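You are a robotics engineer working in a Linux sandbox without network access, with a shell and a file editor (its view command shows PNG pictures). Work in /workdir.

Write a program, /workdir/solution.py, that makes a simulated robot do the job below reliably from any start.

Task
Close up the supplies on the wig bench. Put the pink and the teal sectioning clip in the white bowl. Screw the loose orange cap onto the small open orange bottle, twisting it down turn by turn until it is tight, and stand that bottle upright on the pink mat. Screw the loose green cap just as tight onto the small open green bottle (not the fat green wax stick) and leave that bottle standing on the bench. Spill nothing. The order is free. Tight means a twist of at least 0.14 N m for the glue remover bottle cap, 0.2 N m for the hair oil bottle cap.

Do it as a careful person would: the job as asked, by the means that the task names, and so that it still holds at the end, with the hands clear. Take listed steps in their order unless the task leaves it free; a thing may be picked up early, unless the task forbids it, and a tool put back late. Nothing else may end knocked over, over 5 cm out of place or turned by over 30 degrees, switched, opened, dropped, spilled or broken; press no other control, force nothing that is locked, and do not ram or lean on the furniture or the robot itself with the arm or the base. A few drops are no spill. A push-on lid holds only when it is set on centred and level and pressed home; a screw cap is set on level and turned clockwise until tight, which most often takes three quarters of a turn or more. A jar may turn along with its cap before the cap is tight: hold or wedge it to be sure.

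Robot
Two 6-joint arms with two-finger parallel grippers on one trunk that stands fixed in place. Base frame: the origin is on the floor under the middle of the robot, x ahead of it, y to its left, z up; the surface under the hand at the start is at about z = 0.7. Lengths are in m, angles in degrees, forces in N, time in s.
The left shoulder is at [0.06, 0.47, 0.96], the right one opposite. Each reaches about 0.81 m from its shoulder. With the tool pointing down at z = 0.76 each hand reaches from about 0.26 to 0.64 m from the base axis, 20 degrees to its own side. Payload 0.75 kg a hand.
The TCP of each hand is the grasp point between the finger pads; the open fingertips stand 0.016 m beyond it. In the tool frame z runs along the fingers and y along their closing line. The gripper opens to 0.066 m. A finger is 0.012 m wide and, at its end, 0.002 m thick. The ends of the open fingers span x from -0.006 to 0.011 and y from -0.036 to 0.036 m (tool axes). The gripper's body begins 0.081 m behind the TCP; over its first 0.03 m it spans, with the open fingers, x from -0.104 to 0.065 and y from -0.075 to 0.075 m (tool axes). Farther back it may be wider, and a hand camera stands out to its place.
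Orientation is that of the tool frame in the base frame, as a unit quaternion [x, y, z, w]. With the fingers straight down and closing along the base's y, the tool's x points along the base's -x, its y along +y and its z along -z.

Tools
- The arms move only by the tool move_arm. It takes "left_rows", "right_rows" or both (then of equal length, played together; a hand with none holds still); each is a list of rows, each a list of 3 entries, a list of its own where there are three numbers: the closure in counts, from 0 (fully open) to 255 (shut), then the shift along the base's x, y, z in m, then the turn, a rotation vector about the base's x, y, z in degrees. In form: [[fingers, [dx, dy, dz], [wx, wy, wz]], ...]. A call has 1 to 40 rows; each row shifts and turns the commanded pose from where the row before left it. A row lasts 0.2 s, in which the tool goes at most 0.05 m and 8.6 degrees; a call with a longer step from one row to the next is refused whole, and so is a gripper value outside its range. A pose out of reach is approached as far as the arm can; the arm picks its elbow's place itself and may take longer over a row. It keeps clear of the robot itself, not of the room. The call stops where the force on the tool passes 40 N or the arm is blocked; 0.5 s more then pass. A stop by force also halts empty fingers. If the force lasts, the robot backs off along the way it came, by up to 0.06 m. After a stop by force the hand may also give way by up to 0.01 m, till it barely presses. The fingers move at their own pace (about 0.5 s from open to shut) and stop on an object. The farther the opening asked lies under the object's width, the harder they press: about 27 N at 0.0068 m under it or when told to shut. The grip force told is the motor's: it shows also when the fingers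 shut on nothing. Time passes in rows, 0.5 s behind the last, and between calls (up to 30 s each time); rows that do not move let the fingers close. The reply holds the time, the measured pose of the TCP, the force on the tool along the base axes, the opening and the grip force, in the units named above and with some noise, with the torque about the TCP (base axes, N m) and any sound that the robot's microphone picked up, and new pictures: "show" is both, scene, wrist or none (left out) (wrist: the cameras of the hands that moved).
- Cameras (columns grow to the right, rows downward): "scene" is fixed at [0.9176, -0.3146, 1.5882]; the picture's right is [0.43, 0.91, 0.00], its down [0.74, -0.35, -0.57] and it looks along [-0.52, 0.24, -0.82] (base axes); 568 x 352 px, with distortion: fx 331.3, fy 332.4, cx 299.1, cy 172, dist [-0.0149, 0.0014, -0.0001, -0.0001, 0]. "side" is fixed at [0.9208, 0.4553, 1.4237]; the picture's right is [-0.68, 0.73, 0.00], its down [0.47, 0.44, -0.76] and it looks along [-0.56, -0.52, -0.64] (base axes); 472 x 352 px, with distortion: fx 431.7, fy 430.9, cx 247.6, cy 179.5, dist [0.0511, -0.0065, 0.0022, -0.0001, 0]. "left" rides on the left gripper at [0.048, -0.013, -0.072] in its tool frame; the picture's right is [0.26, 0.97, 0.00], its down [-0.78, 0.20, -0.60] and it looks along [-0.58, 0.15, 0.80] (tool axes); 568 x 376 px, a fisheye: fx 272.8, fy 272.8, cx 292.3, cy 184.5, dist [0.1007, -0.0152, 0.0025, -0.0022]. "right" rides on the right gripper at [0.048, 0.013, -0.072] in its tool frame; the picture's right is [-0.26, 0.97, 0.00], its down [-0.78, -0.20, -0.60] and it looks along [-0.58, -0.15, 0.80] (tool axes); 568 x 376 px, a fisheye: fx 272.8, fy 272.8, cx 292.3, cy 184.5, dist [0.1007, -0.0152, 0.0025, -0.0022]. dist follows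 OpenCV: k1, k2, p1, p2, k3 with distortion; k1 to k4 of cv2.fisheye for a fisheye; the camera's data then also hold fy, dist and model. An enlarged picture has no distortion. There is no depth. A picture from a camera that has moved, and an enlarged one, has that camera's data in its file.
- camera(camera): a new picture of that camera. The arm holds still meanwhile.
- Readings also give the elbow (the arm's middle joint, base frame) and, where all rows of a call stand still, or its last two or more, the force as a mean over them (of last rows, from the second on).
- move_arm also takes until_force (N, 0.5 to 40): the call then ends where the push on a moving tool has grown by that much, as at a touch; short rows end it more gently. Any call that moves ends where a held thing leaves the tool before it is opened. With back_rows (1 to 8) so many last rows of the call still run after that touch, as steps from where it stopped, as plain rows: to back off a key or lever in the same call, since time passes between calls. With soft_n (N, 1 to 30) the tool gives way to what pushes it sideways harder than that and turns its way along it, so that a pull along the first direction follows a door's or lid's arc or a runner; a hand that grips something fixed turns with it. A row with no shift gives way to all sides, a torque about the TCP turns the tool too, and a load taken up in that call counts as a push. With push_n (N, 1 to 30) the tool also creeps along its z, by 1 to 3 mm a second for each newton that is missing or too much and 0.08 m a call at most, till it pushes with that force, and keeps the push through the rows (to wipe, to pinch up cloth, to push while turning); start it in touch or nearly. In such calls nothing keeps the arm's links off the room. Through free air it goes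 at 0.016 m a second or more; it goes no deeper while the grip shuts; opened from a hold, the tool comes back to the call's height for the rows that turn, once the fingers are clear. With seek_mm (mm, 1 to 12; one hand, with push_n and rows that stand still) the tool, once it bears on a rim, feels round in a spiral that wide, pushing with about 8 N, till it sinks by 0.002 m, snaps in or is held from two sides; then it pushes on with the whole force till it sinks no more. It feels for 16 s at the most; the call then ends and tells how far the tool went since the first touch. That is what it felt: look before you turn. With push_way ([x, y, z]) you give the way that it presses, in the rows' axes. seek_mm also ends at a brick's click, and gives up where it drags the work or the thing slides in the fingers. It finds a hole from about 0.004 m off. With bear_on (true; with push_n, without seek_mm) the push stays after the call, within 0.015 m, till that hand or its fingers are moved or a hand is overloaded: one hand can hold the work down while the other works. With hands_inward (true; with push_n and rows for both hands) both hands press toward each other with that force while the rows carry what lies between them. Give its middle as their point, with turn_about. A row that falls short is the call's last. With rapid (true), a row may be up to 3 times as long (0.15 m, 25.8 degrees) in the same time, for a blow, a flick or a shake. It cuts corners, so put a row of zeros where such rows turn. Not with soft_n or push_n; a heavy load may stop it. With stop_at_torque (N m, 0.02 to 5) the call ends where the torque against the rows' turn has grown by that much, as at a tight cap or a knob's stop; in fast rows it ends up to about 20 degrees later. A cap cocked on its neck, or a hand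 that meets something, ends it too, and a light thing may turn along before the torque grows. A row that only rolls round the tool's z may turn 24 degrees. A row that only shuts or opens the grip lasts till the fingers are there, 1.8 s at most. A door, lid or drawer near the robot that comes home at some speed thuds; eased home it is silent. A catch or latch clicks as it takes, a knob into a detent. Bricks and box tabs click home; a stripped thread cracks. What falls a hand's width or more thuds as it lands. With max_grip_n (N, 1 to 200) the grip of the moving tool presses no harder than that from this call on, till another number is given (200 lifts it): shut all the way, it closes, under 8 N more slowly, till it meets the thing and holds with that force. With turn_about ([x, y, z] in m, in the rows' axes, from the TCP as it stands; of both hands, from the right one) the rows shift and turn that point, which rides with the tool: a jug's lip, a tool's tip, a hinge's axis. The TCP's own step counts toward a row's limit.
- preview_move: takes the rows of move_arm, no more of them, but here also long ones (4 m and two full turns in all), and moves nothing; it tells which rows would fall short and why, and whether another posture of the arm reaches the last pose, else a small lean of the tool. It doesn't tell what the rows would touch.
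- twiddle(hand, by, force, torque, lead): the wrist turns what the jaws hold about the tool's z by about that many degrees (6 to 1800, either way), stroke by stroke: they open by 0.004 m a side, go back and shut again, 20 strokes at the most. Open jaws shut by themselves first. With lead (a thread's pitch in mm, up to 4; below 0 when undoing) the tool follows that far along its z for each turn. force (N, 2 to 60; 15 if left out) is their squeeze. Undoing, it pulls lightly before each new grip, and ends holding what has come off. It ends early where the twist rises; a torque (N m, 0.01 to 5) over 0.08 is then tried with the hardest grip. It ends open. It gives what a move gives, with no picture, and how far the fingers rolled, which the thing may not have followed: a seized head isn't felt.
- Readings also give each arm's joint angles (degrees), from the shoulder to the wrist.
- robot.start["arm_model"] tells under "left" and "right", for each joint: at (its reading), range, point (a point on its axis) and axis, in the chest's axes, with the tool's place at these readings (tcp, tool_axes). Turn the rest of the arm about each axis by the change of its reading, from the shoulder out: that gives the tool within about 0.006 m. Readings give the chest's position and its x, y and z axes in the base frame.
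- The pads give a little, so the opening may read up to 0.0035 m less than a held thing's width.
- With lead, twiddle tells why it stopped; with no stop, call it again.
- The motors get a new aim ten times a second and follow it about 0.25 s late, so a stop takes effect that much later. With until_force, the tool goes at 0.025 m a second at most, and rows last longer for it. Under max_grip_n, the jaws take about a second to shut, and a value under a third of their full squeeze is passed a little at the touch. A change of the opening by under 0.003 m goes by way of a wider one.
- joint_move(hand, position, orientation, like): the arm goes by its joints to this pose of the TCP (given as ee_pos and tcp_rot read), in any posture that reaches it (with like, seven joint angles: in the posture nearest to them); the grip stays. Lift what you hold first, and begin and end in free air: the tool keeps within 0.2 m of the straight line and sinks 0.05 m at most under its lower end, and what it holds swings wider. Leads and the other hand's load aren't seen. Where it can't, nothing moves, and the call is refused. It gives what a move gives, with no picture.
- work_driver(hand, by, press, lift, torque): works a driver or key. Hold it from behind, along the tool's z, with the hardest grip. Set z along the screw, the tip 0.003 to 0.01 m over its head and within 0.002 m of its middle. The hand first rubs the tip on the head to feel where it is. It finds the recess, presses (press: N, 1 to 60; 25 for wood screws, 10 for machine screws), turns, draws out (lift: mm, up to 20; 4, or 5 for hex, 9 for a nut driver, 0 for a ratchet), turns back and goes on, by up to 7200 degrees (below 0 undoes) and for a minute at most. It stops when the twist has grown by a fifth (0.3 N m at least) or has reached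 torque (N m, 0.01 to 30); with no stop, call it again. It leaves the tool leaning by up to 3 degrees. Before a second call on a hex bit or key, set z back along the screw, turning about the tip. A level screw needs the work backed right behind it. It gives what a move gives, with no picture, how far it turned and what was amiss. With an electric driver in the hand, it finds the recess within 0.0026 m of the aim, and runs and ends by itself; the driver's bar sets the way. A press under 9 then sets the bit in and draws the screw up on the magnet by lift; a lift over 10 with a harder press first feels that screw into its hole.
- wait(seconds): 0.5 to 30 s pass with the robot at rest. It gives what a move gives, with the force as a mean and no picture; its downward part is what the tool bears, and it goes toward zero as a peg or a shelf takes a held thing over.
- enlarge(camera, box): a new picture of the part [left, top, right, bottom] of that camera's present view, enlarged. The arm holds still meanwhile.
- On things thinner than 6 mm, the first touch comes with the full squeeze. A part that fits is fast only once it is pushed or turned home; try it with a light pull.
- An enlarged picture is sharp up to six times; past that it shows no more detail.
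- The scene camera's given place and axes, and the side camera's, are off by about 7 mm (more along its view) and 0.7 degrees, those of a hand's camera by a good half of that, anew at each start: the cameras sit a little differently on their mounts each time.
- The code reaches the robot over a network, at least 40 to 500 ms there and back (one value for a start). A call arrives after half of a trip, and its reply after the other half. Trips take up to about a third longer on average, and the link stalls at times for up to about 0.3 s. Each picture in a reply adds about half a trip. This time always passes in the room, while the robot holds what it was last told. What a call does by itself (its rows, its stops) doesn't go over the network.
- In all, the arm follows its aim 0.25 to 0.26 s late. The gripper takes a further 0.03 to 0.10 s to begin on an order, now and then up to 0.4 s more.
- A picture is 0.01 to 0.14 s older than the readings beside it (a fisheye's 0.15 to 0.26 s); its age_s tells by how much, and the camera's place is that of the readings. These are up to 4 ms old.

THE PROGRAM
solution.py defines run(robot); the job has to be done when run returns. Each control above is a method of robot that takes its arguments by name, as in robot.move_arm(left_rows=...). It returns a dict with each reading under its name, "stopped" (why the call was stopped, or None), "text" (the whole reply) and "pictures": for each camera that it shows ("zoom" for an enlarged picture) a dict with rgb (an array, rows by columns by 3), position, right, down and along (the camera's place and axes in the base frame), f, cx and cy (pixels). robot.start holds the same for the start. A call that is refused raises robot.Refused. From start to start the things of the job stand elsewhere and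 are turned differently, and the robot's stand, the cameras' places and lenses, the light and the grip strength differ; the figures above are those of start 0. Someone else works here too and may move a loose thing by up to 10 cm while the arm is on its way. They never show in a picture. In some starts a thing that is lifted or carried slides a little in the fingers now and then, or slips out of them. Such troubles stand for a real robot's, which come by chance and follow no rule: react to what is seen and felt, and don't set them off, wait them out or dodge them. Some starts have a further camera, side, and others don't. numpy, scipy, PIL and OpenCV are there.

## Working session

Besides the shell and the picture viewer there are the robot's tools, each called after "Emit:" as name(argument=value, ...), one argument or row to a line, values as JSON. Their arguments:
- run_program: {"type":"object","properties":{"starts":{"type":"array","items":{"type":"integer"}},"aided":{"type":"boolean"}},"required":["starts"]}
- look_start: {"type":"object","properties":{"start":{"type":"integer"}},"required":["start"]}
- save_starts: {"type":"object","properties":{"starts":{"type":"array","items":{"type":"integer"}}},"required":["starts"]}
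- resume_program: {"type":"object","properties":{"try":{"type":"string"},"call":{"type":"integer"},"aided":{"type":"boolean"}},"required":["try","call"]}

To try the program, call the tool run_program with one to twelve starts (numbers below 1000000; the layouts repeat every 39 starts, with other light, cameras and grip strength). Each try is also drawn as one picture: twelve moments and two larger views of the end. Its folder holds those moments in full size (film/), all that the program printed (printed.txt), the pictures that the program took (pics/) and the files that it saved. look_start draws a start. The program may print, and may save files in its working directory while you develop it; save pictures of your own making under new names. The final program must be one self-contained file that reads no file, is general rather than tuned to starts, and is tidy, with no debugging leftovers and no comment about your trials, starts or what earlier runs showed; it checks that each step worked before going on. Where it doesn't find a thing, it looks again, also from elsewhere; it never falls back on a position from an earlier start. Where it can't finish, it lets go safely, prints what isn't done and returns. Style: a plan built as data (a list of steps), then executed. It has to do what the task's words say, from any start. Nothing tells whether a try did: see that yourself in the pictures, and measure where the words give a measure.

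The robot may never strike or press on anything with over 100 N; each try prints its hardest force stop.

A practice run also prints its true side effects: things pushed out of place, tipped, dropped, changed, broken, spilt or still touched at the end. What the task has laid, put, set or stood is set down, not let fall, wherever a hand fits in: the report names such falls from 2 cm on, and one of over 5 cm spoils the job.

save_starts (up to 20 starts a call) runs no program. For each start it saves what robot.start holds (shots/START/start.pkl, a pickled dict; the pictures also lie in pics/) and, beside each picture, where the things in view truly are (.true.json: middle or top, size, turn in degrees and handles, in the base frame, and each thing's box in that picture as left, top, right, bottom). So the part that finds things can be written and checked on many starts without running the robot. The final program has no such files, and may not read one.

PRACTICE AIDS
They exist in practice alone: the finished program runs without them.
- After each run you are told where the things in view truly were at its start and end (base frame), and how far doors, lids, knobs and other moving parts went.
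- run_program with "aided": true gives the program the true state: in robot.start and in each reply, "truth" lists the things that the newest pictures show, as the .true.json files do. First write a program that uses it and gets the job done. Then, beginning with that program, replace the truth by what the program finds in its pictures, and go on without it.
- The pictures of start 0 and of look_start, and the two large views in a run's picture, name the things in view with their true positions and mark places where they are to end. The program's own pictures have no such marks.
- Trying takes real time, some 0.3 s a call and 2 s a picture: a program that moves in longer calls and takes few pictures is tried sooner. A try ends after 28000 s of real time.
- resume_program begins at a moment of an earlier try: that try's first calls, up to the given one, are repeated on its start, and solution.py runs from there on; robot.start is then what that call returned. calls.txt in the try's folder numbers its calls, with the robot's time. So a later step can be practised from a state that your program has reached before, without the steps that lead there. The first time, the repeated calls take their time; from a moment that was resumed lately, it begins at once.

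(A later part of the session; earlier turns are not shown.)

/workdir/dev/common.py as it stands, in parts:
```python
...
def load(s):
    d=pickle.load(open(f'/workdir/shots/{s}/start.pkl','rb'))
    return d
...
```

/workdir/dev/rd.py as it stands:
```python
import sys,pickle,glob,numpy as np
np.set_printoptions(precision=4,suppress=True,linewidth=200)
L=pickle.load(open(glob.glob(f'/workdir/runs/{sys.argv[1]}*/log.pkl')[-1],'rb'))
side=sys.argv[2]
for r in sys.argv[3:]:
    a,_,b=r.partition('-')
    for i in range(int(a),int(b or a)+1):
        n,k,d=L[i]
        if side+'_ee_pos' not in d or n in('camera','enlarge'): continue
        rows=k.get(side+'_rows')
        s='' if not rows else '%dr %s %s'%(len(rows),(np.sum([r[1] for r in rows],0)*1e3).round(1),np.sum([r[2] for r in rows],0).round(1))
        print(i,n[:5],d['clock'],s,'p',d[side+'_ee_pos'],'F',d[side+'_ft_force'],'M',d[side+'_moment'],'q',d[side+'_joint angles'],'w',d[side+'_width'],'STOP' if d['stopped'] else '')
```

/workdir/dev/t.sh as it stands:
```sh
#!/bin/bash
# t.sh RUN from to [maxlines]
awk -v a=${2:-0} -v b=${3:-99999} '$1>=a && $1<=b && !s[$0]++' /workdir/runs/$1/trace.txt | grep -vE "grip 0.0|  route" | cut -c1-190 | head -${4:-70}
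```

```bash
cd /workdir && grep -n "screw_on\|> tighten\|> seat\|XX" runs/018_start12/trace.txt | head -20; dev/t.sh 018_start12 0 999 400 | awk '/> screw_on/{f=1} f' | head -120 | cut -c1-170
```

```text
84:94  > screw_on orange cap orange bottle 0.14
139:170   > seat left right orange cap
166:214   > tighten left right orange cap 0.14
205:340    XX tighten left right orange cap 0.14 the orange cap is not down tight (twist 0.23 N m, rim 87 mm high)
223:358  > screw_on orange cap orange bottle 0.14
236:371   > tighten left right orange cap 0.14
254:410    XX tighten left right orange cap 0.14 the orange cap is not down tight (twist 0.35 N m, rim 92 mm high)
262:417    XX look_round joint_move was refused: it found no way there; nothing moved
267:417    XX look_round joint_move was refused: it found no way there; nothing moved
272:417    XX look_round joint_move was refused: it found no way there; nothing moved
278:417    XX look_round joint_move was refused: it found no way there; nothing moved
283:417    XX look_round joint_move was refused: it found no way there; nothing moved
288:417    XX look_round joint_move was refused: it found no way there; nothing moved
294:417    XX look_round joint_move was refused: it found no way there; nothing moved
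299:417    XX look_round joint_move was refused: it found no way there; nothing moved
304:417    XX look_round joint_move was refused: it found no way there; nothing moved
310:417    XX look_round joint_move was refused: it found no way there; nothing moved
315:417    XX look_round joint_move was refused: it found no way there; nothing moved
320:417    XX look_round joint_move was refused: it found no way there; nothing moved
326:417    XX look_round joint_move was refused: it found no way there; nothing moved
94  > screw_on orange cap orange bottle 0.14
94   station orange bottle orange cap 7.52 (0.3882 0.0143 0.7000 y-84 t0) holder left 4s
94   station orange bottle orange cap green bottle 2.40 (0.4482 0.0262 0.7000 y72 t0) holder right 5s
94   > bring green bottle [394]
94    transfer green bottle [394] [left right] [] -> [left (0.4516 -0.0167 0.7000 y-51 t0) (0.0019 0.0000 0.0526 y0 l15)]  
94    > take left green bottle (0.0019 0.0000 0.0526 y0 l15)
98     view left -> _ 0.59 [-0.6 -1.4 -0.1  0.3 -0.   0.1] > [-0.3 -1.1  0.   0.2 -0.   0.1]  
99     fit (0.4516 -0.0167 0.7000 y-51 t0) -> [(0.4534 -0.0160 0.7005 y-51 t1) 0.781] left green bottle true [0.447, -0.011, 0.746] y126.0 t0 
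102     settle (0.4489 -0.0104 0.7864 y-51 l15) 0.003 -> None left e[ 0.9  1.6 -0.5] 0.4 
103     fit (0.4534 -0.0160 0.7000 y-51 t0) -> [(0.4532 -0.0165 0.7001 y-51 t1) 0.661] left green bottle true [0.447, -0.011, 0.746] y126.0 t0 
109     settle (0.4541 -0.0174 0.7527 y-51 l16) -> None left e[-0.6 -1.1  1. ] 0.4 
110     fit (0.4532 -0.0165 0.7000 y-51 t0) -> [(0.4531 -0.0177 0.7000 y-51 t1) 0.617] left green bottle true [0.447, -0.011, 0.746] y126.0 t0 
111     grip 0 -> None left w0.0329 f33.4 
111    > put left [394] None
111     > carry left [394] 0.015 []
116      locate green bottle (0.3473 0.1150 0.7170 y-51 t0) 0.012 [6] -> (0.3475 0.1151 0.7178 y-51 t1) 0.58 true [0.342, 0.122, 0.765] y126.0 t1 
119     settle (0.3476 0.1141 0.7609 y-51 l14) 0.002 0.04 -> None left e[-0.2 -1.4  0.1] 0.6 
121     lower left (0.3462 0.1162 0.7000 y-51 t0) -> None at (0.3478 0.1138 0.6995 y-51 t1) F[ 2.4 -4.6  6.8] true [0.342, 0.121, 0.747] y126.0 t1 
128    fit (0.3462 0.1162 0.7000 y-51 t0) -> [(0.3477 0.1153 0.7002 y-51 t1) 0.755] left green bottle true [0.342, 0.122, 0.746] y126.0 t0 
128   > bring orange bottle [[0 (0.4482 0.0262 0.7000 y72 t0)]]
128    transfer orange bottle [[0 (0.4482 0.0262 0.7000 y72 t0)]] [left right] [] -> [left (0.4480 0.1562 0.7000 y-39 t0) (0.0019 0.0000 0.0526 y0 l15)]  
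128    > take left orange bottle (0.0019 0.0000 0.0526 y0 l15)
131     view left -> _ 0.65 [-0.7  0.3  0.   0.2 -0.1  0.1] > [-0.5  0.2  0.   0.2 -0.1  0.1]  
132     fit (0.4480 0.1562 0.7000 y-39 t0) -> [(0.4500 0.1563 0.7000 y-39 t1) 0.932] left orange bottle true [0.444, 0.161, 0.746] y169.0 t0 
135     settle (0.4444 0.1608 0.7864 y-39 l15) 0.003 -> None left e[ 0.3 -0.3  0.2] 0.4 
136     fit (0.4500 0.1563 0.7000 y-39 t0) -> [(0.4499 0.1562 0.6992 y-39 t1) 0.813] left orange bottle true [0.444, 0.161, 0.746] y169.0 t0 
138     settle (0.4509 0.1552 0.7519 y-39 l16) -> None left e[ 0.1 -0.6 -0.1] 0.3 
139     fit (0.4499 0.1562 0.7000 y-39 t0) -> [(0.4501 0.1558 0.6991 y-39 t1) 0.674] left orange bottle true [0.444, 0.161, 0.746] y169.0 t0 
140     grip 0 -> None left w0.0329 f32.9 
140    > put left [[0 (0.4482 0.0262 0.7000 y72 t0)]] None
140     > carry left [[0 (0.4482 0.0262 0.7000 y72 t0)]] 0.015 []
145      locate orange bottle (0.4462 0.0257 0.7144 y-49 t0) 0.012 [6] -> (0.4465 0.0259 0.7146 y-49 t0) 0.66 true [0.441, 0.031, 0.761] y159.0 t1 
147     settle (0.4497 0.0239 0.7603 y-49 l14) 0.002 0.04 -> None left e[ 0.7  0.3 -0.3] 0.3 
149     lower left (0.4482 0.0262 0.7000 y-49 t0) -> None at (0.4518 0.0249 0.6998 y-49 t1) F[ 13.4 -14.8   6.9] true [0.446, 0.03, 0.746] y159.0 t0 
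156    fit (0.4482 0.0262 0.7000 y-49 t0) -> [(0.4513 0.0264 0.7001 y-49 t0) 0.932] left orange bottle true [0.445, 0.031, 0.746] y159.0 t0 
156   > take right orange bottle (-0.0079 0.0000 0.0594 y0 l80)
161    settle (0.4382 -0.0138 0.8005 y72 l80) 0.004 -> None right e[ 0.3 -0.5  2.8] 0.3 
162    fit (0.4513 0.0264 0.7000 y72 t0) -> [(0.4501 0.0339 0.6977 y72 t0) 0.738] right orange bottle true [0.445, 0.031, 0.746] y159.0 t0 
165    settle (0.4370 -0.0064 0.7655 y72 l80) 0.003 -> None right e[-0.7 -0.2  0.1] 0.1 
166    fit (0.4501 0.0339 0.7000 y72 t0) -> [(0.4476 0.0286 0.6988 y72 t1) 0.81] right orange bottle true [0.445, 0.031, 0.746] y159.0 t0 
168    settle (0.4456 0.0215 0.7582 y72 l79) -> None right e[-0.  -0.5 -1.1] 0.2 
169    fit (0.4476 0.0286 0.7000 y72 t0) -> [(0.4479 0.0281 0.6986 y72 t1) 0.766] right orange bottle true [0.445, 0.031, 0.746] y159.0 t0 
170    grip 0 -> None right w0.0329 f33.5 
170   > seat left right orange cap
170    transfer orange cap [[0 (0.4479 0.0281 0.7930 y72 t0)]] [left] [orange bottle] -> [left (0.5960 0.1774 0.7000 y1 t0) (0.0009 0.0000 0.0194 y0 l12)]  
170    > take left orange cap (0.0009 0.0000 0.0194 y0 l12)
175     view left -> _ 0.68 [-0.3 -0.7 -0.2  0.1 -0.1 -0. ] > [-0.3 -0.5 -0.2  0.1 -0.1 -0. ]  
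176     fit (0.5960 0.1774 0.7000 y1 t0) -> [(0.5953 0.1771 0.6985 y1 t0) 1] left orange cap true [0.59, 0.18, 0.708] y-90.0 t0 
179     settle (0.5889 0.1769 0.7536 y1 l12) 0.003 -> None left e[ 0.9 -1.3  0.9] 0.5 
180     fit (0.5953 0.1771 0.7000 y1 t0) -> [(0.5956 0.1768 0.6987 y1 t0) 1] left orange cap true [0.59, 0.18, 0.708] y-90.0 t0 
185     settle (0.5965 0.1768 0.7181 y1 l12) -> None left e[-0.3  0.   1.8] 0.3 
186     fit (0.5956 0.1768 0.7000 y1 t0) -> [(0.5957 0.1770 0.6989 y1 t0) 1] left orange cap true [0.59, 0.18, 0.708] y-90.0 t0 
187     grip 0 -> None left w0.0224 f33.1 
187    > carry left [[0 (0.4479 0.0281 0.7930 y72 t0)]] 0.022 [orange bottle]
192     locate orange cap (0.4481 0.0261 0.8139 y-49 t0) 0.012 [6] -> (0.4492 0.0264 0.8133 y-49 t0) 1.00 true [0.442, 0.032, 0.823] y-140.0 t0 
196    settle (0.4471 0.0275 0.8326 y-49 l12) -> None left e[-0.4  0.4  0.2] 0.2 
197    locate orange bottle (0.4479 0.0281 0.7000 y72 t0) 0.002 [6] -> (0.4487 0.0292 0.7025 y72 t1) 0.72 true [0.445, 0.032, 0.749] y159.0 t0 
197    locate orange cap (0.4475 0.0285 0.8112 y-49 t0) 0.01 [6] -> (0.4438 0.0294 0.8111 y-49 t1) 0.86 true [0.44, 0.034, 0.821] y-140.0 t0 
197    cap_over right orange cap -> (-0.0028 0.0051 0.1086 y-121 t1) true [0.445, 0.032, 0.749] y159.0 t0 
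199    settle (0.4524 0.0290 0.8352 y-49 l12) -> None left e[0.6 0.5 0.8] 0.3 
200    locate orange bottle (0.4479 0.0281 0.7000 y72 t0) 0.002 [6] -> (0.4487 0.0292 0.7026 y72 t1) 0.74 true [0.445, 0.032, 0.749] y159.0 t0 
200    locate orange cap (0.4484 0.0285 0.8118 y-49 t0) 0.01 [6] -> (0.4506 0.0330 0.8164 y-49 t1) 0.93 true [0.447, 0.035, 0.824] y-140.0 t0 
200    cap_over right orange cap -> (0.0026 -0.0002 0.1139 y-121 t1) true [0.445, 0.032, 0.749] y159.0 t0 
207    settle (0.4519 0.0270 0.8201 y-49 l12) 0.001 0.04 -> None left e[-0.   0.3 -0.8] 0.0 
209    lower left (0.4479 0.0281 0.7835 y-49 t0) 0.0145 0.001 -> None at (0.4482 0.0255 0.7827 y-48 t0) F[-11.2  11.4   4.4] true [0.446, 0.031, 0.793] y-140.0 t1 
214   > tighten left right orange cap 0.14
221    view left -> _ 0.68 [-0.3 -0.6 -1.   0.1  0.3 -0. ] > [-0.2 -0.7 -0.5  0.1  0.2  0. ]  
222    fit (0.4479 0.0281 0.7835 y72 t0) -> [(0.4509 0.0263 0.7878 y72 t0) 0.849] left orange cap true [0.446, 0.032, 0.794] y-140.0 t1 
225    settle (0.4512 0.0272 0.8365 y114 l0) 0.003 -> None left e[ 0.  -0.7  1.7] 0.3 
226    fit (0.4509 0.0263 0.7835 y72 t0) -> [(0.4510 0.0255 0.7874 y72 t0) 0.86] left orange cap true [0.446, 0.032, 0.794] y-140.0 t1 
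228    settle (0.4513 0.0265 0.8054 y114 l-0) -> None left e[-1.2 -0.2 -2.2] 0.4 
229    fit (0.4510 0.0255 0.7835 y72 t0) -> [(0.4488 0.0279 0.7833 y72 t0) 0.959] left orange cap true [0.446, 0.032, 0.794] y-140.0 t1 
232    settle (0.4492 0.0288 0.8013 y114 l-0) -> None left e[-0.2  0.3 -0. ] 0.2 
233    fit (0.4488 0.0279 0.7835 y72 t0) -> [(0.4494 0.0279 0.7838 y72 t0) 0.939] left orange cap true [0.446, 0.032, 0.794] y-140.0 t1 
247    settle (0.4497 0.0288 0.8018 y114 l0) -> None left e[-1.   0.7 -0. ] 0.3 
248    fit (0.4494 0.0279 0.7835 y72 t0) -> [(0.4493 0.0282 0.7842 y72 t0) 0.941] left orange cap true [0.446, 0.032, 0.795] y-140.0 t1 
249    grip 0 -> None left w0.022 f33.3 
265    twists [5, 6, 5, -2, 4, 4, 3, -1, 4, 3, 1, 7, 4, 7, 5, 5, 6, 3, 2, 6, 7, 3, 1, 4] w 0.022 [(159.0, 0), (126.0, 0), (131.0, 1), (-90.0, 0)]
273    settle (0.4496 0.0291 0.8022 y114 l0) -> None left e[-0.9  1.9 -1.2] 0.7 
274    fit (0.4493 0.0282 0.7835 y72 t0) -> [(0.4500 0.0257 0.7864 y72 t0) 0.86] left orange cap true [0.444, 0.032, 0.793] y130.0 t0 
276    settle (0.4503 0.0266 0.8044 y114 l-0) -> None left e[-0.1 -0.5  1.9] 0.3 
277    fit (0.4500 0.0257 0.7835 y72 t0) -> [(0.4498 0.0258 0.7859 y72 t0) 0.883] left orange cap true [0.444, 0.032, 0.793] y130.0 t0 
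278    grip 0 -> None left w0.0224 f32.7 
294    twists [5, 5, 4, 6, 2, 7, 5, 4, 6, 10, 11, 7, 7, 4, 6] w 0.0224 [(159.0, 0), (126.0, 0), (41.0, 1), (-90.0, 0)]
300    settle (0.4501 0.0267 0.8039 y114 l-0) -> None left e[-0.2  1.2  0.5] 0.5 
301    fit (0.4498 0.0258 0.7835 y72 t0) -> [(0.4515 0.0240 0.7847 y72 t0) 0.941] left orange cap true [0.446, 0.031, 0.792] y41.0 t0 
306    settle (0.4518 0.0249 0.8027 y114 l-0) -> None left e[-0.3 -0.9 -0.1] 0.3 
307    fit (0.4515 0.0240 0.7835 y72 t0) -> [(0.4513 0.0239 0.7851 y72 t0) 0.96] left orange cap true [0.446, 0.031, 0.792] y41.0 t0 
308    grip 0 -> None left w0.022 f32.9 
324    twists [7, 4, 5, 4, 9, 7, 10, 4, 4, 12, 5, 7, 7, 14, 21] w 0.022 [(158.0, 0), (126.0, 0), (-48.0, 1), (-90.0, 0)]
328    settle (0.4516 0.0249 0.8031 y114 l-0) -> None left e[-0.6  1.  -1.1] 0.5 
329    fit (0.4513 0.0239 0.7835 y72 t0) -> [(0.4517 0.0237 0.7832 y72 t0) 0.98] left orange cap true [0.446, 0.03, 0.79] y-48.0 t0 
330    grip 0 -> None left w0.0224 f33.3 
334    twists [25, 26, 27] w 0.0224 [(158.0, 0), (126.0, 0), (-65.0, 0), (-90.0, 0)]
340    locate orange bottle (0.4479 0.0281 0.7000 y72 t0) 0.002 [6] -> (0.4512 0.0308 0.7022 y72 t1) 0.99 true [0.446, 0.03, 0.748] y158.0 t0 
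340    locate orange cap (0.4517 0.0237 0.7835 y72 t0) 0.01 [6] -> (0.4529 0.0377 0.7892 y72 t3) 0.89 true [0.446, 0.03, 0.79] y-64.0 t0 
340    cap_over right orange cap -> (0.0064 0.0000 0.0870 y0 t2) true [0.446, 0.03, 0.748] y158.0 t0 
340    XX tighten left right orange cap 0.14 the orange cap is not down tight (twist 0.23 N m, rim 87 mm high)
340  > start_over
341   > let_stand right (0.4479 0.0281 0.7000 y72 t0)
346   > look_round
352    view scene -> _  
353    view left -> _ 0.80 [ 0.9  0.3 -0.2 -0.2 -0.1 -0. ] > [ 0.8  0.3 -0.2 -0.2 -0.1 -0. ]  
354    view right -> _ 0.68 [-0.3 -0.3 -0.8 -0.1 -0.2  0.1] > [-0.2  0.1 -0.6 -0.1 -0.2  0. ]  
355    fit (0.2627 -0.0192 0.7000 y0 t0) -> [(0.2681 -0.0170 0.7016 y0 t0) 1] right white bowl true [0.262, -0.009, 0.729] y-1.0 t0 
356    fit (0.4479 0.0281 0.7000 y72 t0) -> [(0.4485 0.0264 0.7003 y72 t0) 1] scene orange bottle true [0.443, 0.032, 0.746] y159.0 t0 
357    fit (0.3477 0.1153 0.7000 y-51 t0) -> [(0.3461 0.1185 0.6989 y-51 t1) 0.786] left green bottle true [0.342, 0.122, 0.746] y126.0 t0 
358    fit (0.5841 0.0960 0.7000 y0 t0) -> [(0.5841 0.0960 0.6987 y0 t0) 1] scene green cap true [0.58, 0.1, 0.708] y-90.0 t0 
358    shows_inside teal clip -> True true [0.256, -0.015, 0.739] yNone tNone 
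358    shows_inside pink clip -> True true [0.278, -0.011, 0.741] yNone tNone 
358  > screw_on orange cap orange bottle 0.14
358   station orange bottle orange cap 1.03 (0.4485 0.0264 0.7000 y82 t0) holder right 1s
358   station orange bottle orange cap green bottle 1.03 (0.4485 0.0264 0.7000 y82 t0) holder right 1s
358   > take right orange bottle (-0.0079 0.0000 0.0594 y0 l80)
362    settle (0.4425 -0.0156 0.8005 y82 l80) 0.004 -> None right e[-0.7 -0.8  1. ] 0.2 
363    fit (0.4485 0.0264 0.7000 y82 t0) -> [(0.4463 0.0309 0.6983 y82 t0) 0.974] right orange bottle true [0.443, 0.032, 0.746] y159.0 t0 
366    settle (0.4404 -0.0111 0.7655 y82 l80) 0.003 -> None right e[-0.1 -0.   0.2] 0.2 
367    fit (0.4463 0.0309 0.7000 y82 t0) -> [(0.4454 0.0287 0.6990 y82 t1) 0.968] right orange bottle true [0.443, 0.032, 0.746] y159.0 t0 
369    settle (0.4448 0.0215 0.7584 y82 l79) -> None right e[-0.8  0.4 -0.6] 0.4 
370    fit (0.4454 0.0287 0.7000 y82 t0) -> [(0.4463 0.0288 0.6987 y82 t1) 0.915] right orange bottle true [0.443, 0.032, 0.746] y159.0 t0 
```

```bash
cd /workdir && for r in 0 1; do grep -n "XX\|!!" runs/018_start$r/trace.txt | awk '!s[$2$3$4$5$6$7$8]++' | head -12 | cut -c1-330; echo; done; python - <<'E'
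import pickle
for r in (0,1):
    L=pickle.load(open(f'runs/018_start{r}/log.pkl','rb'))
    n=0
    for i,(nm,k,d) in enumerate(L):
        if 'out of reach' in d.get('text',''):
            n+=1
            if n==1: print(r,i,[l for l in d['text'].split('\n') if not l.startswith(('left_','right_','chest','truth'))], [x for x in d if not x.startswith(('left','right'))])
E
```

```text
199:274    XX seat left right orange cap the orange cap does not sink onto the neck
292:396    XX route left (0.4303 0.0230 0.8600 y120 l0) the left hand finds no free way
327:424      XX route left (0.4247 0.0361 0.7677 y-80 l30) the left hand finds no free way
331:424     XX route left (0.4350 0.0424 0.7677 y-124 l30) the left hand finds no free way
341:424   XX screw_on orange cap orange bottle 0.14 there is no place where both hands reach the orange bottle
383:424   XX bring orange bottle [134] neither hand can take the orange bottle to its place
467:424   XX screw_on green cap green bottle 0.2 there is no place where both hands reach the green bottle

82:86     !! move_arm None right hand out of reach, approached as far as the arm can: row 1 (row 1: the arm would meet the robot's body; short by 0.003 m and 0.0 degrees)
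83:86     XX carry right [19] 0.07 [pink clip] the right arm stopped: out of reach
174:208    XX take right orange bottle (-0.0079 0.0000 0.0594 y0 l80) the fingers did not close on the orange bottle
235:273    XX cap_over right orange cap the orange cap does not show over its bottle
342:423    XX tighten right left orange cap 0.14 the orange cap does not show where it was
539:702     XX route right (0.6385 -0.0957 0.7703 y48 l46) the right hand finds no free way
544:702     XX route right (0.3656 0.0599 0.7673 y120 l46) the right hand finds no free way
556:702   XX bring orange bottle [135] neither hand can take the orange bottle to its place
641:702   XX screw_on green cap green bottle 0.2 there is no place where both hands reach the green bottle

1 86 ['clock: 97.6', "right hand out of reach, approached as far as the arm can: row 1 (row 1: the arm would meet the robot's body; short by 0.003 m and 0.0 degrees)", "right joints allow a turn about the tool's z of: [0.0, -20.0]"] ['stopped', 'text', 'clock', 'chest position', 'chest axes', 'truth', 'pictures']
```

```bash
cd /workdir && dev/t.sh 018_start0 396 424 40; echo; dev/t.sh 018_start1 190 212 24; echo;  dev/t.sh 018_start1 400 424 20; echo; dev/t.sh 018_start1 680 702 24; python dev/rd.py 018_start1 right 82-87 | cut -c1-260
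```

```text
396    XX route left (0.4303 0.0230 0.8600 y120 l0) the left hand finds no free way
396  > start_over
396   > let_stand right (0.4302 0.0220 0.7000 y84 t0)
401   > look_round
406    view scene -> _  
407    view left -> _ 0.87 [ 0.5  3.5  2.3 -0.1  0.4 -0.1] > [ 0.5  3.5  2.4 -0.1  0.4 -0.1]  
408    view right -> _ 0.92 [ 0.9 -1.5 -0.1 -0.   0.1  0. ] > [ 0.7 -1.3 -0.2 -0.   0.1  0. ]  
409    fit (0.2543 -0.0354 0.7000 y0 t0) -> [(0.2538 -0.0356 0.7047 y0 t1) 0.972] right white bowl true [0.265, -0.038, 0.729] y-3.0 t0 
410    fit (0.4302 0.0220 0.7000 y84 t0) -> [(0.4289 0.0234 0.7018 y84 t1) 0.874] scene orange bottle true [0.438, 0.017, 0.746] y-15.0 t0 
411    fit (0.3487 0.1154 0.7000 y-51 t0) -> [(0.3492 0.1160 0.7014 y-51 t0) 0.838] left green bottle true [0.36, 0.107, 0.746] y74.0 t0 
412    fit (0.5710 0.0586 0.7000 y0 t0) -> [(0.5710 0.0586 0.6991 y0 t0) 1] scene green cap true [0.58, 0.05, 0.708] y-90.0 t0 
412    shows_inside teal clip -> True true [0.261, -0.048, 0.74] yNone tNone 
412    shows_inside pink clip -> True true [0.256, -0.024, 0.741] yNone tNone 
412  > screw_on orange cap orange bottle 0.14
412   station orange bottle orange cap 2.41 (0.4242 0.0382 0.7000 y84 t0) holder right 7s
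412   station orange bottle orange cap green bottle 1.65 (0.4362 -0.0338 0.7000 y-63 t0) holder left 7s
412   > bring orange bottle [[0 (0.4242 0.0382 0.7000 y84 t0)]]
412    transfer orange bottle [[0 (0.4242 0.0382 0.7000 y84 t0)]] [left right] [] -> [left (0.4289 0.0234 0.7000 y-80 t0) (0.0006 0.0000 0.0530 y0 l30)]  
412    > take left orange bottle (0.0006 0.0000 0.0530 y0 l30)
415     view left -> _ 0.64 [-0.4 -0.9  0.   0.3  0.1  0.4] > [-0.4 -1.  -0.1  0.3  0.1  0.3]  
416     fit (0.4289 0.0234 0.7000 y-80 t0) -> [(0.4274 0.0267 0.7063 y-80 t0) 0.955] left orange bottle true [0.438, 0.017, 0.746] y-15.0 t0 
419     settle (0.4246 0.0433 0.7833 y-80 l30) 0.003 -> None left e[-1.  -0.2  0.9] 0.6 
420     fit (0.4274 0.0267 0.7000 y-80 t0) -> [(0.4276 0.0237 0.7017 y-80 t1) 0.788] left orange bottle true [0.438, 0.017, 0.746] y-15.0 t0 
422     settle (0.4280 0.0224 0.7547 y-80 l29) -> None left e[-0.3 -0.4  0.5] 0.3 
423     fit (0.4276 0.0237 0.7000 y-80 t0) -> [(0.4270 0.0247 0.7025 y-80 t1) 0.768] left orange bottle true [0.438, 0.017, 0.746] y-15.0 t0 
424     grip 0 -> None left w0.0323 f26.9 
424    > put left [[0 (0.4242 0.0382 0.7000 y84 t0)]] None
424     > carry left [[0 (0.4242 0.0382 0.7000 y84 t0)]] 0.015 []
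424      XX route left (0.4247 0.0361 0.7677 y-80 l30) the left hand finds no free way
424  > start_over
424   > put left [1185]
424    > carry left [1185] 0.015 []
424     XX route left (0.4350 0.0424 0.7677 y-124 l30) the left hand finds no free way
424  > screw_on orange cap orange bottle 0.14
424   station orange bottle orange cap inf None holder None 8s
424   station orange bottle orange cap green bottle inf None holder None 5s
424   XX screw_on orange cap orange bottle 0.14 there is no place where both hands reach the orange bottle
424   station orange bottle orange cap inf None holder None 5s
424   station orange bottle orange cap green bottle inf None holder None 6s
424   station orange bottle orange cap inf None holder None 7s

191    settle (0.4342 -0.0057 0.8005 y83 l80) 0.004 -> None right e[-1.5 -0.5  2.3] 0.3 
192    fit (0.4390 0.0364 0.7000 y83 t0) -> [(0.4424 0.0313 0.7014 y83 t1) 0.664] right orange bottle true [0.432, 0.023, 0.746] y-64.0 t0 
195    settle (0.4376 -0.0108 0.7655 y83 l80) 0.003 -> None right e[-0.2  0.7 -0.4] 0.3 
196    fit (0.4424 0.0313 0.7000 y83 t0) -> [(0.4424 0.0330 0.7026 y83 t1) 0.838] right orange bottle true [0.432, 0.023, 0.746] y-64.0 t0 
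198    settle (0.4411 0.0257 0.7621 y83 l80) -> None right e[-0.2  0.3 -0.2] 0.3 
199    fit (0.4424 0.0330 0.7000 y83 t0) -> [(0.4497 0.0501 0.7007 y83 t1) 0.466] right orange bottle true [0.432, 0.023, 0.746] y-64.0 t0 
201    settle (0.4483 0.0428 0.7601 y83 l79) -> None right e[ 0.2 -0.5 -0.9] 0.4 
202    fit (0.4497 0.0501 0.7000 y83 t0) -> [(0.4425 0.0491 0.7016 y83 t0) 0.544] right orange bottle true [0.432, 0.023, 0.746] y-64.0 t0 
206    settle (0.4420 0.0411 0.7610 y83 l80) -> None right e[ 0.4 -0.3 -1.2] 0.2 
207    fit (0.4425 0.0491 0.7000 y83 t0) -> [(0.4443 0.0491 0.7011 y83 t0) 0.553] right orange bottle true [0.432, 0.023, 0.746] y-64.0 t0 
208    grip 0 -> None right w0.0284 f26.5 
208    XX take right orange bottle (-0.0079 0.0000 0.0594 y0 l80) the fingers did not close on the orange bottle
208  > start_over
212   > look_round

400    settle (0.2832 0.0524 0.8262 y67 l24) 0.001 0.04 -> None right e[-0.7  0.1  1.1] 0.2 
402    lower right (0.2819 0.0591 0.7835 y67 t0) 0.0145 0.001 -> None at (0.2834 0.0630 0.7890 y67 t1) F[-0.6 -4.5  8.5] true [0.278, 0.043, 0.802] y-149.0 t1 
407   > tighten right left orange cap 0.14
414    view right -> _ 0.53 [ 1.7  4.   0.6 -0.3 -0.4 -0. ] > [ 0.9  3.3  0.2 -0.3 -0.3 -0. ]  
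415    fit (0.2819 0.0591 0.7835 y-91 t0) -> [(0.2844 0.0509 0.7882 y-91 t0) 0.804] right orange cap true [0.278, 0.041, 0.798] y-150.0 t26 
418    settle (0.2844 0.0499 0.8365 y-43 l0) 0.003 -> None right e[0.  1.5 2.3] 0.2 
419    fit (0.2844 0.0509 0.7835 y-91 t0) -> [(0.2846 0.0519 0.7883 y-91 t0) 0.732] right orange cap true [0.278, 0.041, 0.798] y-150.0 t26 
422    settle (0.2846 0.0509 0.8063 y-43 l-0) -> None right e[ 1.  -0.6 -1.3] 0.3 
423    fit (0.2846 0.0519 0.7835 y-91 t0) -> [(0.2849 0.0514 0.7885 y-91 t0) 0.579] right orange cap true [0.278, 0.041, 0.798] y-151.0 t26 
423    XX tighten right left orange cap 0.14 the orange cap does not show where it was
423  > start_over

680    fit (0.2854 0.0542 0.7000 y-91 t0) -> [(0.2891 0.0560 0.7062 y-91 t0) 0.768] left orange bottle true [0.281, 0.039, 0.746] y-76.0 t0 
680    candidates [_ _ _] <41325> -> []  
680    candidates [_ _ _] <37788> -> [[0.444 (0.5940 0.1140 0.7000 y0 t0)]]  
680    shows_inside teal clip -> True true [0.247, -0.102, 0.74] yNone tNone 
680    shows_inside pink clip -> True true [0.278, -0.092, 0.742] yNone tNone 
685    view scene -> _  
686    view left -> _ 0.90 [ 0.3 -1.   0.1  0.1 -0.1  0. ] > [ 0.3 -1.1  0.2  0.1 -0.   0. ]  3s
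687    view right -> _ 0.84 [-0.3 -0.1 -0.2  0.2  0.  -0. ] > [-0.3 -0.3 -0.1  0.2  0.1 -0. ]  3s
688    fit (0.5225 0.0808 0.7000 y-0 t0) -> [(0.5229 0.0803 0.7003 y-0 t0) 0.973] left green bottle true [0.513, 0.068, 0.746] y-57.0 t0 
689    fit (0.5922 0.1122 0.7000 y0 t0) -> [(0.5924 0.1118 0.6983 y0 t0) 1] left green cap true [0.58, 0.1, 0.708] y-90.0 t0 
689  > bring orange bottle [135]
689   transfer orange bottle [135] [left right] [] -> [right (0.2891 0.0560 0.7000 y141 t0) (-0.0007 0.0000 0.0529 y0 l45)]  
689   > take right orange bottle (-0.0007 0.0000 0.0529 y0 l45)
693    view right -> _ 0.74 [ 2.2  0.5  0.1 -0.5  0.5  0.1] > [ 1.9 -0.1 -0.2 -0.3  0.4  0.1]  
694    fit (0.2891 0.0560 0.7000 y141 t0) -> [(0.2881 0.0511 0.7040 y141 t1) 1] right orange bottle true [0.281, 0.039, 0.746] y-76.0 t0 
697    settle (0.3080 0.0352 0.7777 y141 l45) 0.003 -> None right e[ 0.3 -0.9  0.4] 0.4 
698    fit (0.2881 0.0511 0.7000 y141 t0) -> [(0.2877 0.0514 0.7040 y141 t1) 0.989] right orange bottle true [0.281, 0.039, 0.746] y-76.0 t0 
700    settle (0.2883 0.0502 0.7570 y141 l45) -> None right e[ 0.2 -0.7 -1.3] 0.3 
701    fit (0.2877 0.0514 0.7000 y141 t0) -> [(0.2870 0.0517 0.7034 y141 t0) 0.976] right orange bottle true [0.281, 0.039, 0.746] y-76.0 t0 
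702    grip 0 -> None right w0.0324 f26.7 
702   > put right [135] None
702    > carry right [135] 0.015 []
702     XX route right (0.6385 -0.0957 0.7703 y48 l46) the right hand finds no free way
702  > start_over
82 move_ 110.0 1r [1.7 0.6 9. ] [ 0.8 -0.4 -0.5] p [0.2381, 0.0003, 0.8194] F [-7.4, -19.4, -2.3] M [0.42, -0.19, 0.04] q [67.4, 51.0, 0.0, 56.7, 4.6, 87.9, -33.6] w 0.0109 
84 move_ 113.0 9r [  3.1  -7.6 -74.1] [-1.6  0.8 -0.1] p [0.2412, -0.0036, 0.7567] F [2.6, 6.8, 4.9] M [-0.4, 0.27, -0.03] q [67.0, 56.7, 0.0, 58.3, 4.6, 81.1, -34.6] w 0.0109 
85 move_ 113.9 1r [ 1.   5.7 12.8] [ 1.2 -0.6  0.1] p [0.2416, -0.0042, 0.7566] F [1.2, 4.1, -1.6] M [-0.15, 0.17, 0.03] q [67.0, 56.7, 0.0, 58.3, 4.3, 81.2, -34.6] w 0.0109 
86 move_ 115.4 4r [  1.5  -0.2 -21.1] [-0.1  0.1 -0.9] p [0.2427, -0.002, 0.7457] F [-7.0, -16.5, 6.0] M [-0.44, 0.1, 0.11] q [66.9, 58.1, 0.0, 57.7, 4.6, 79.9, -34.2] w 0.0109 
87 move_ 116.5 2r [-1.2  4.1 18.1] [ 1.4 -0.7  0.5] p [0.2422, -0.0023, 0.7452] F [12.3, 26.2, -8.4] M [-0.33, 0.23, 0.07] q [67.0, 57.9, 0.0, 58.2, 4.4, 79.5, -34.0] w 0.0109 
```

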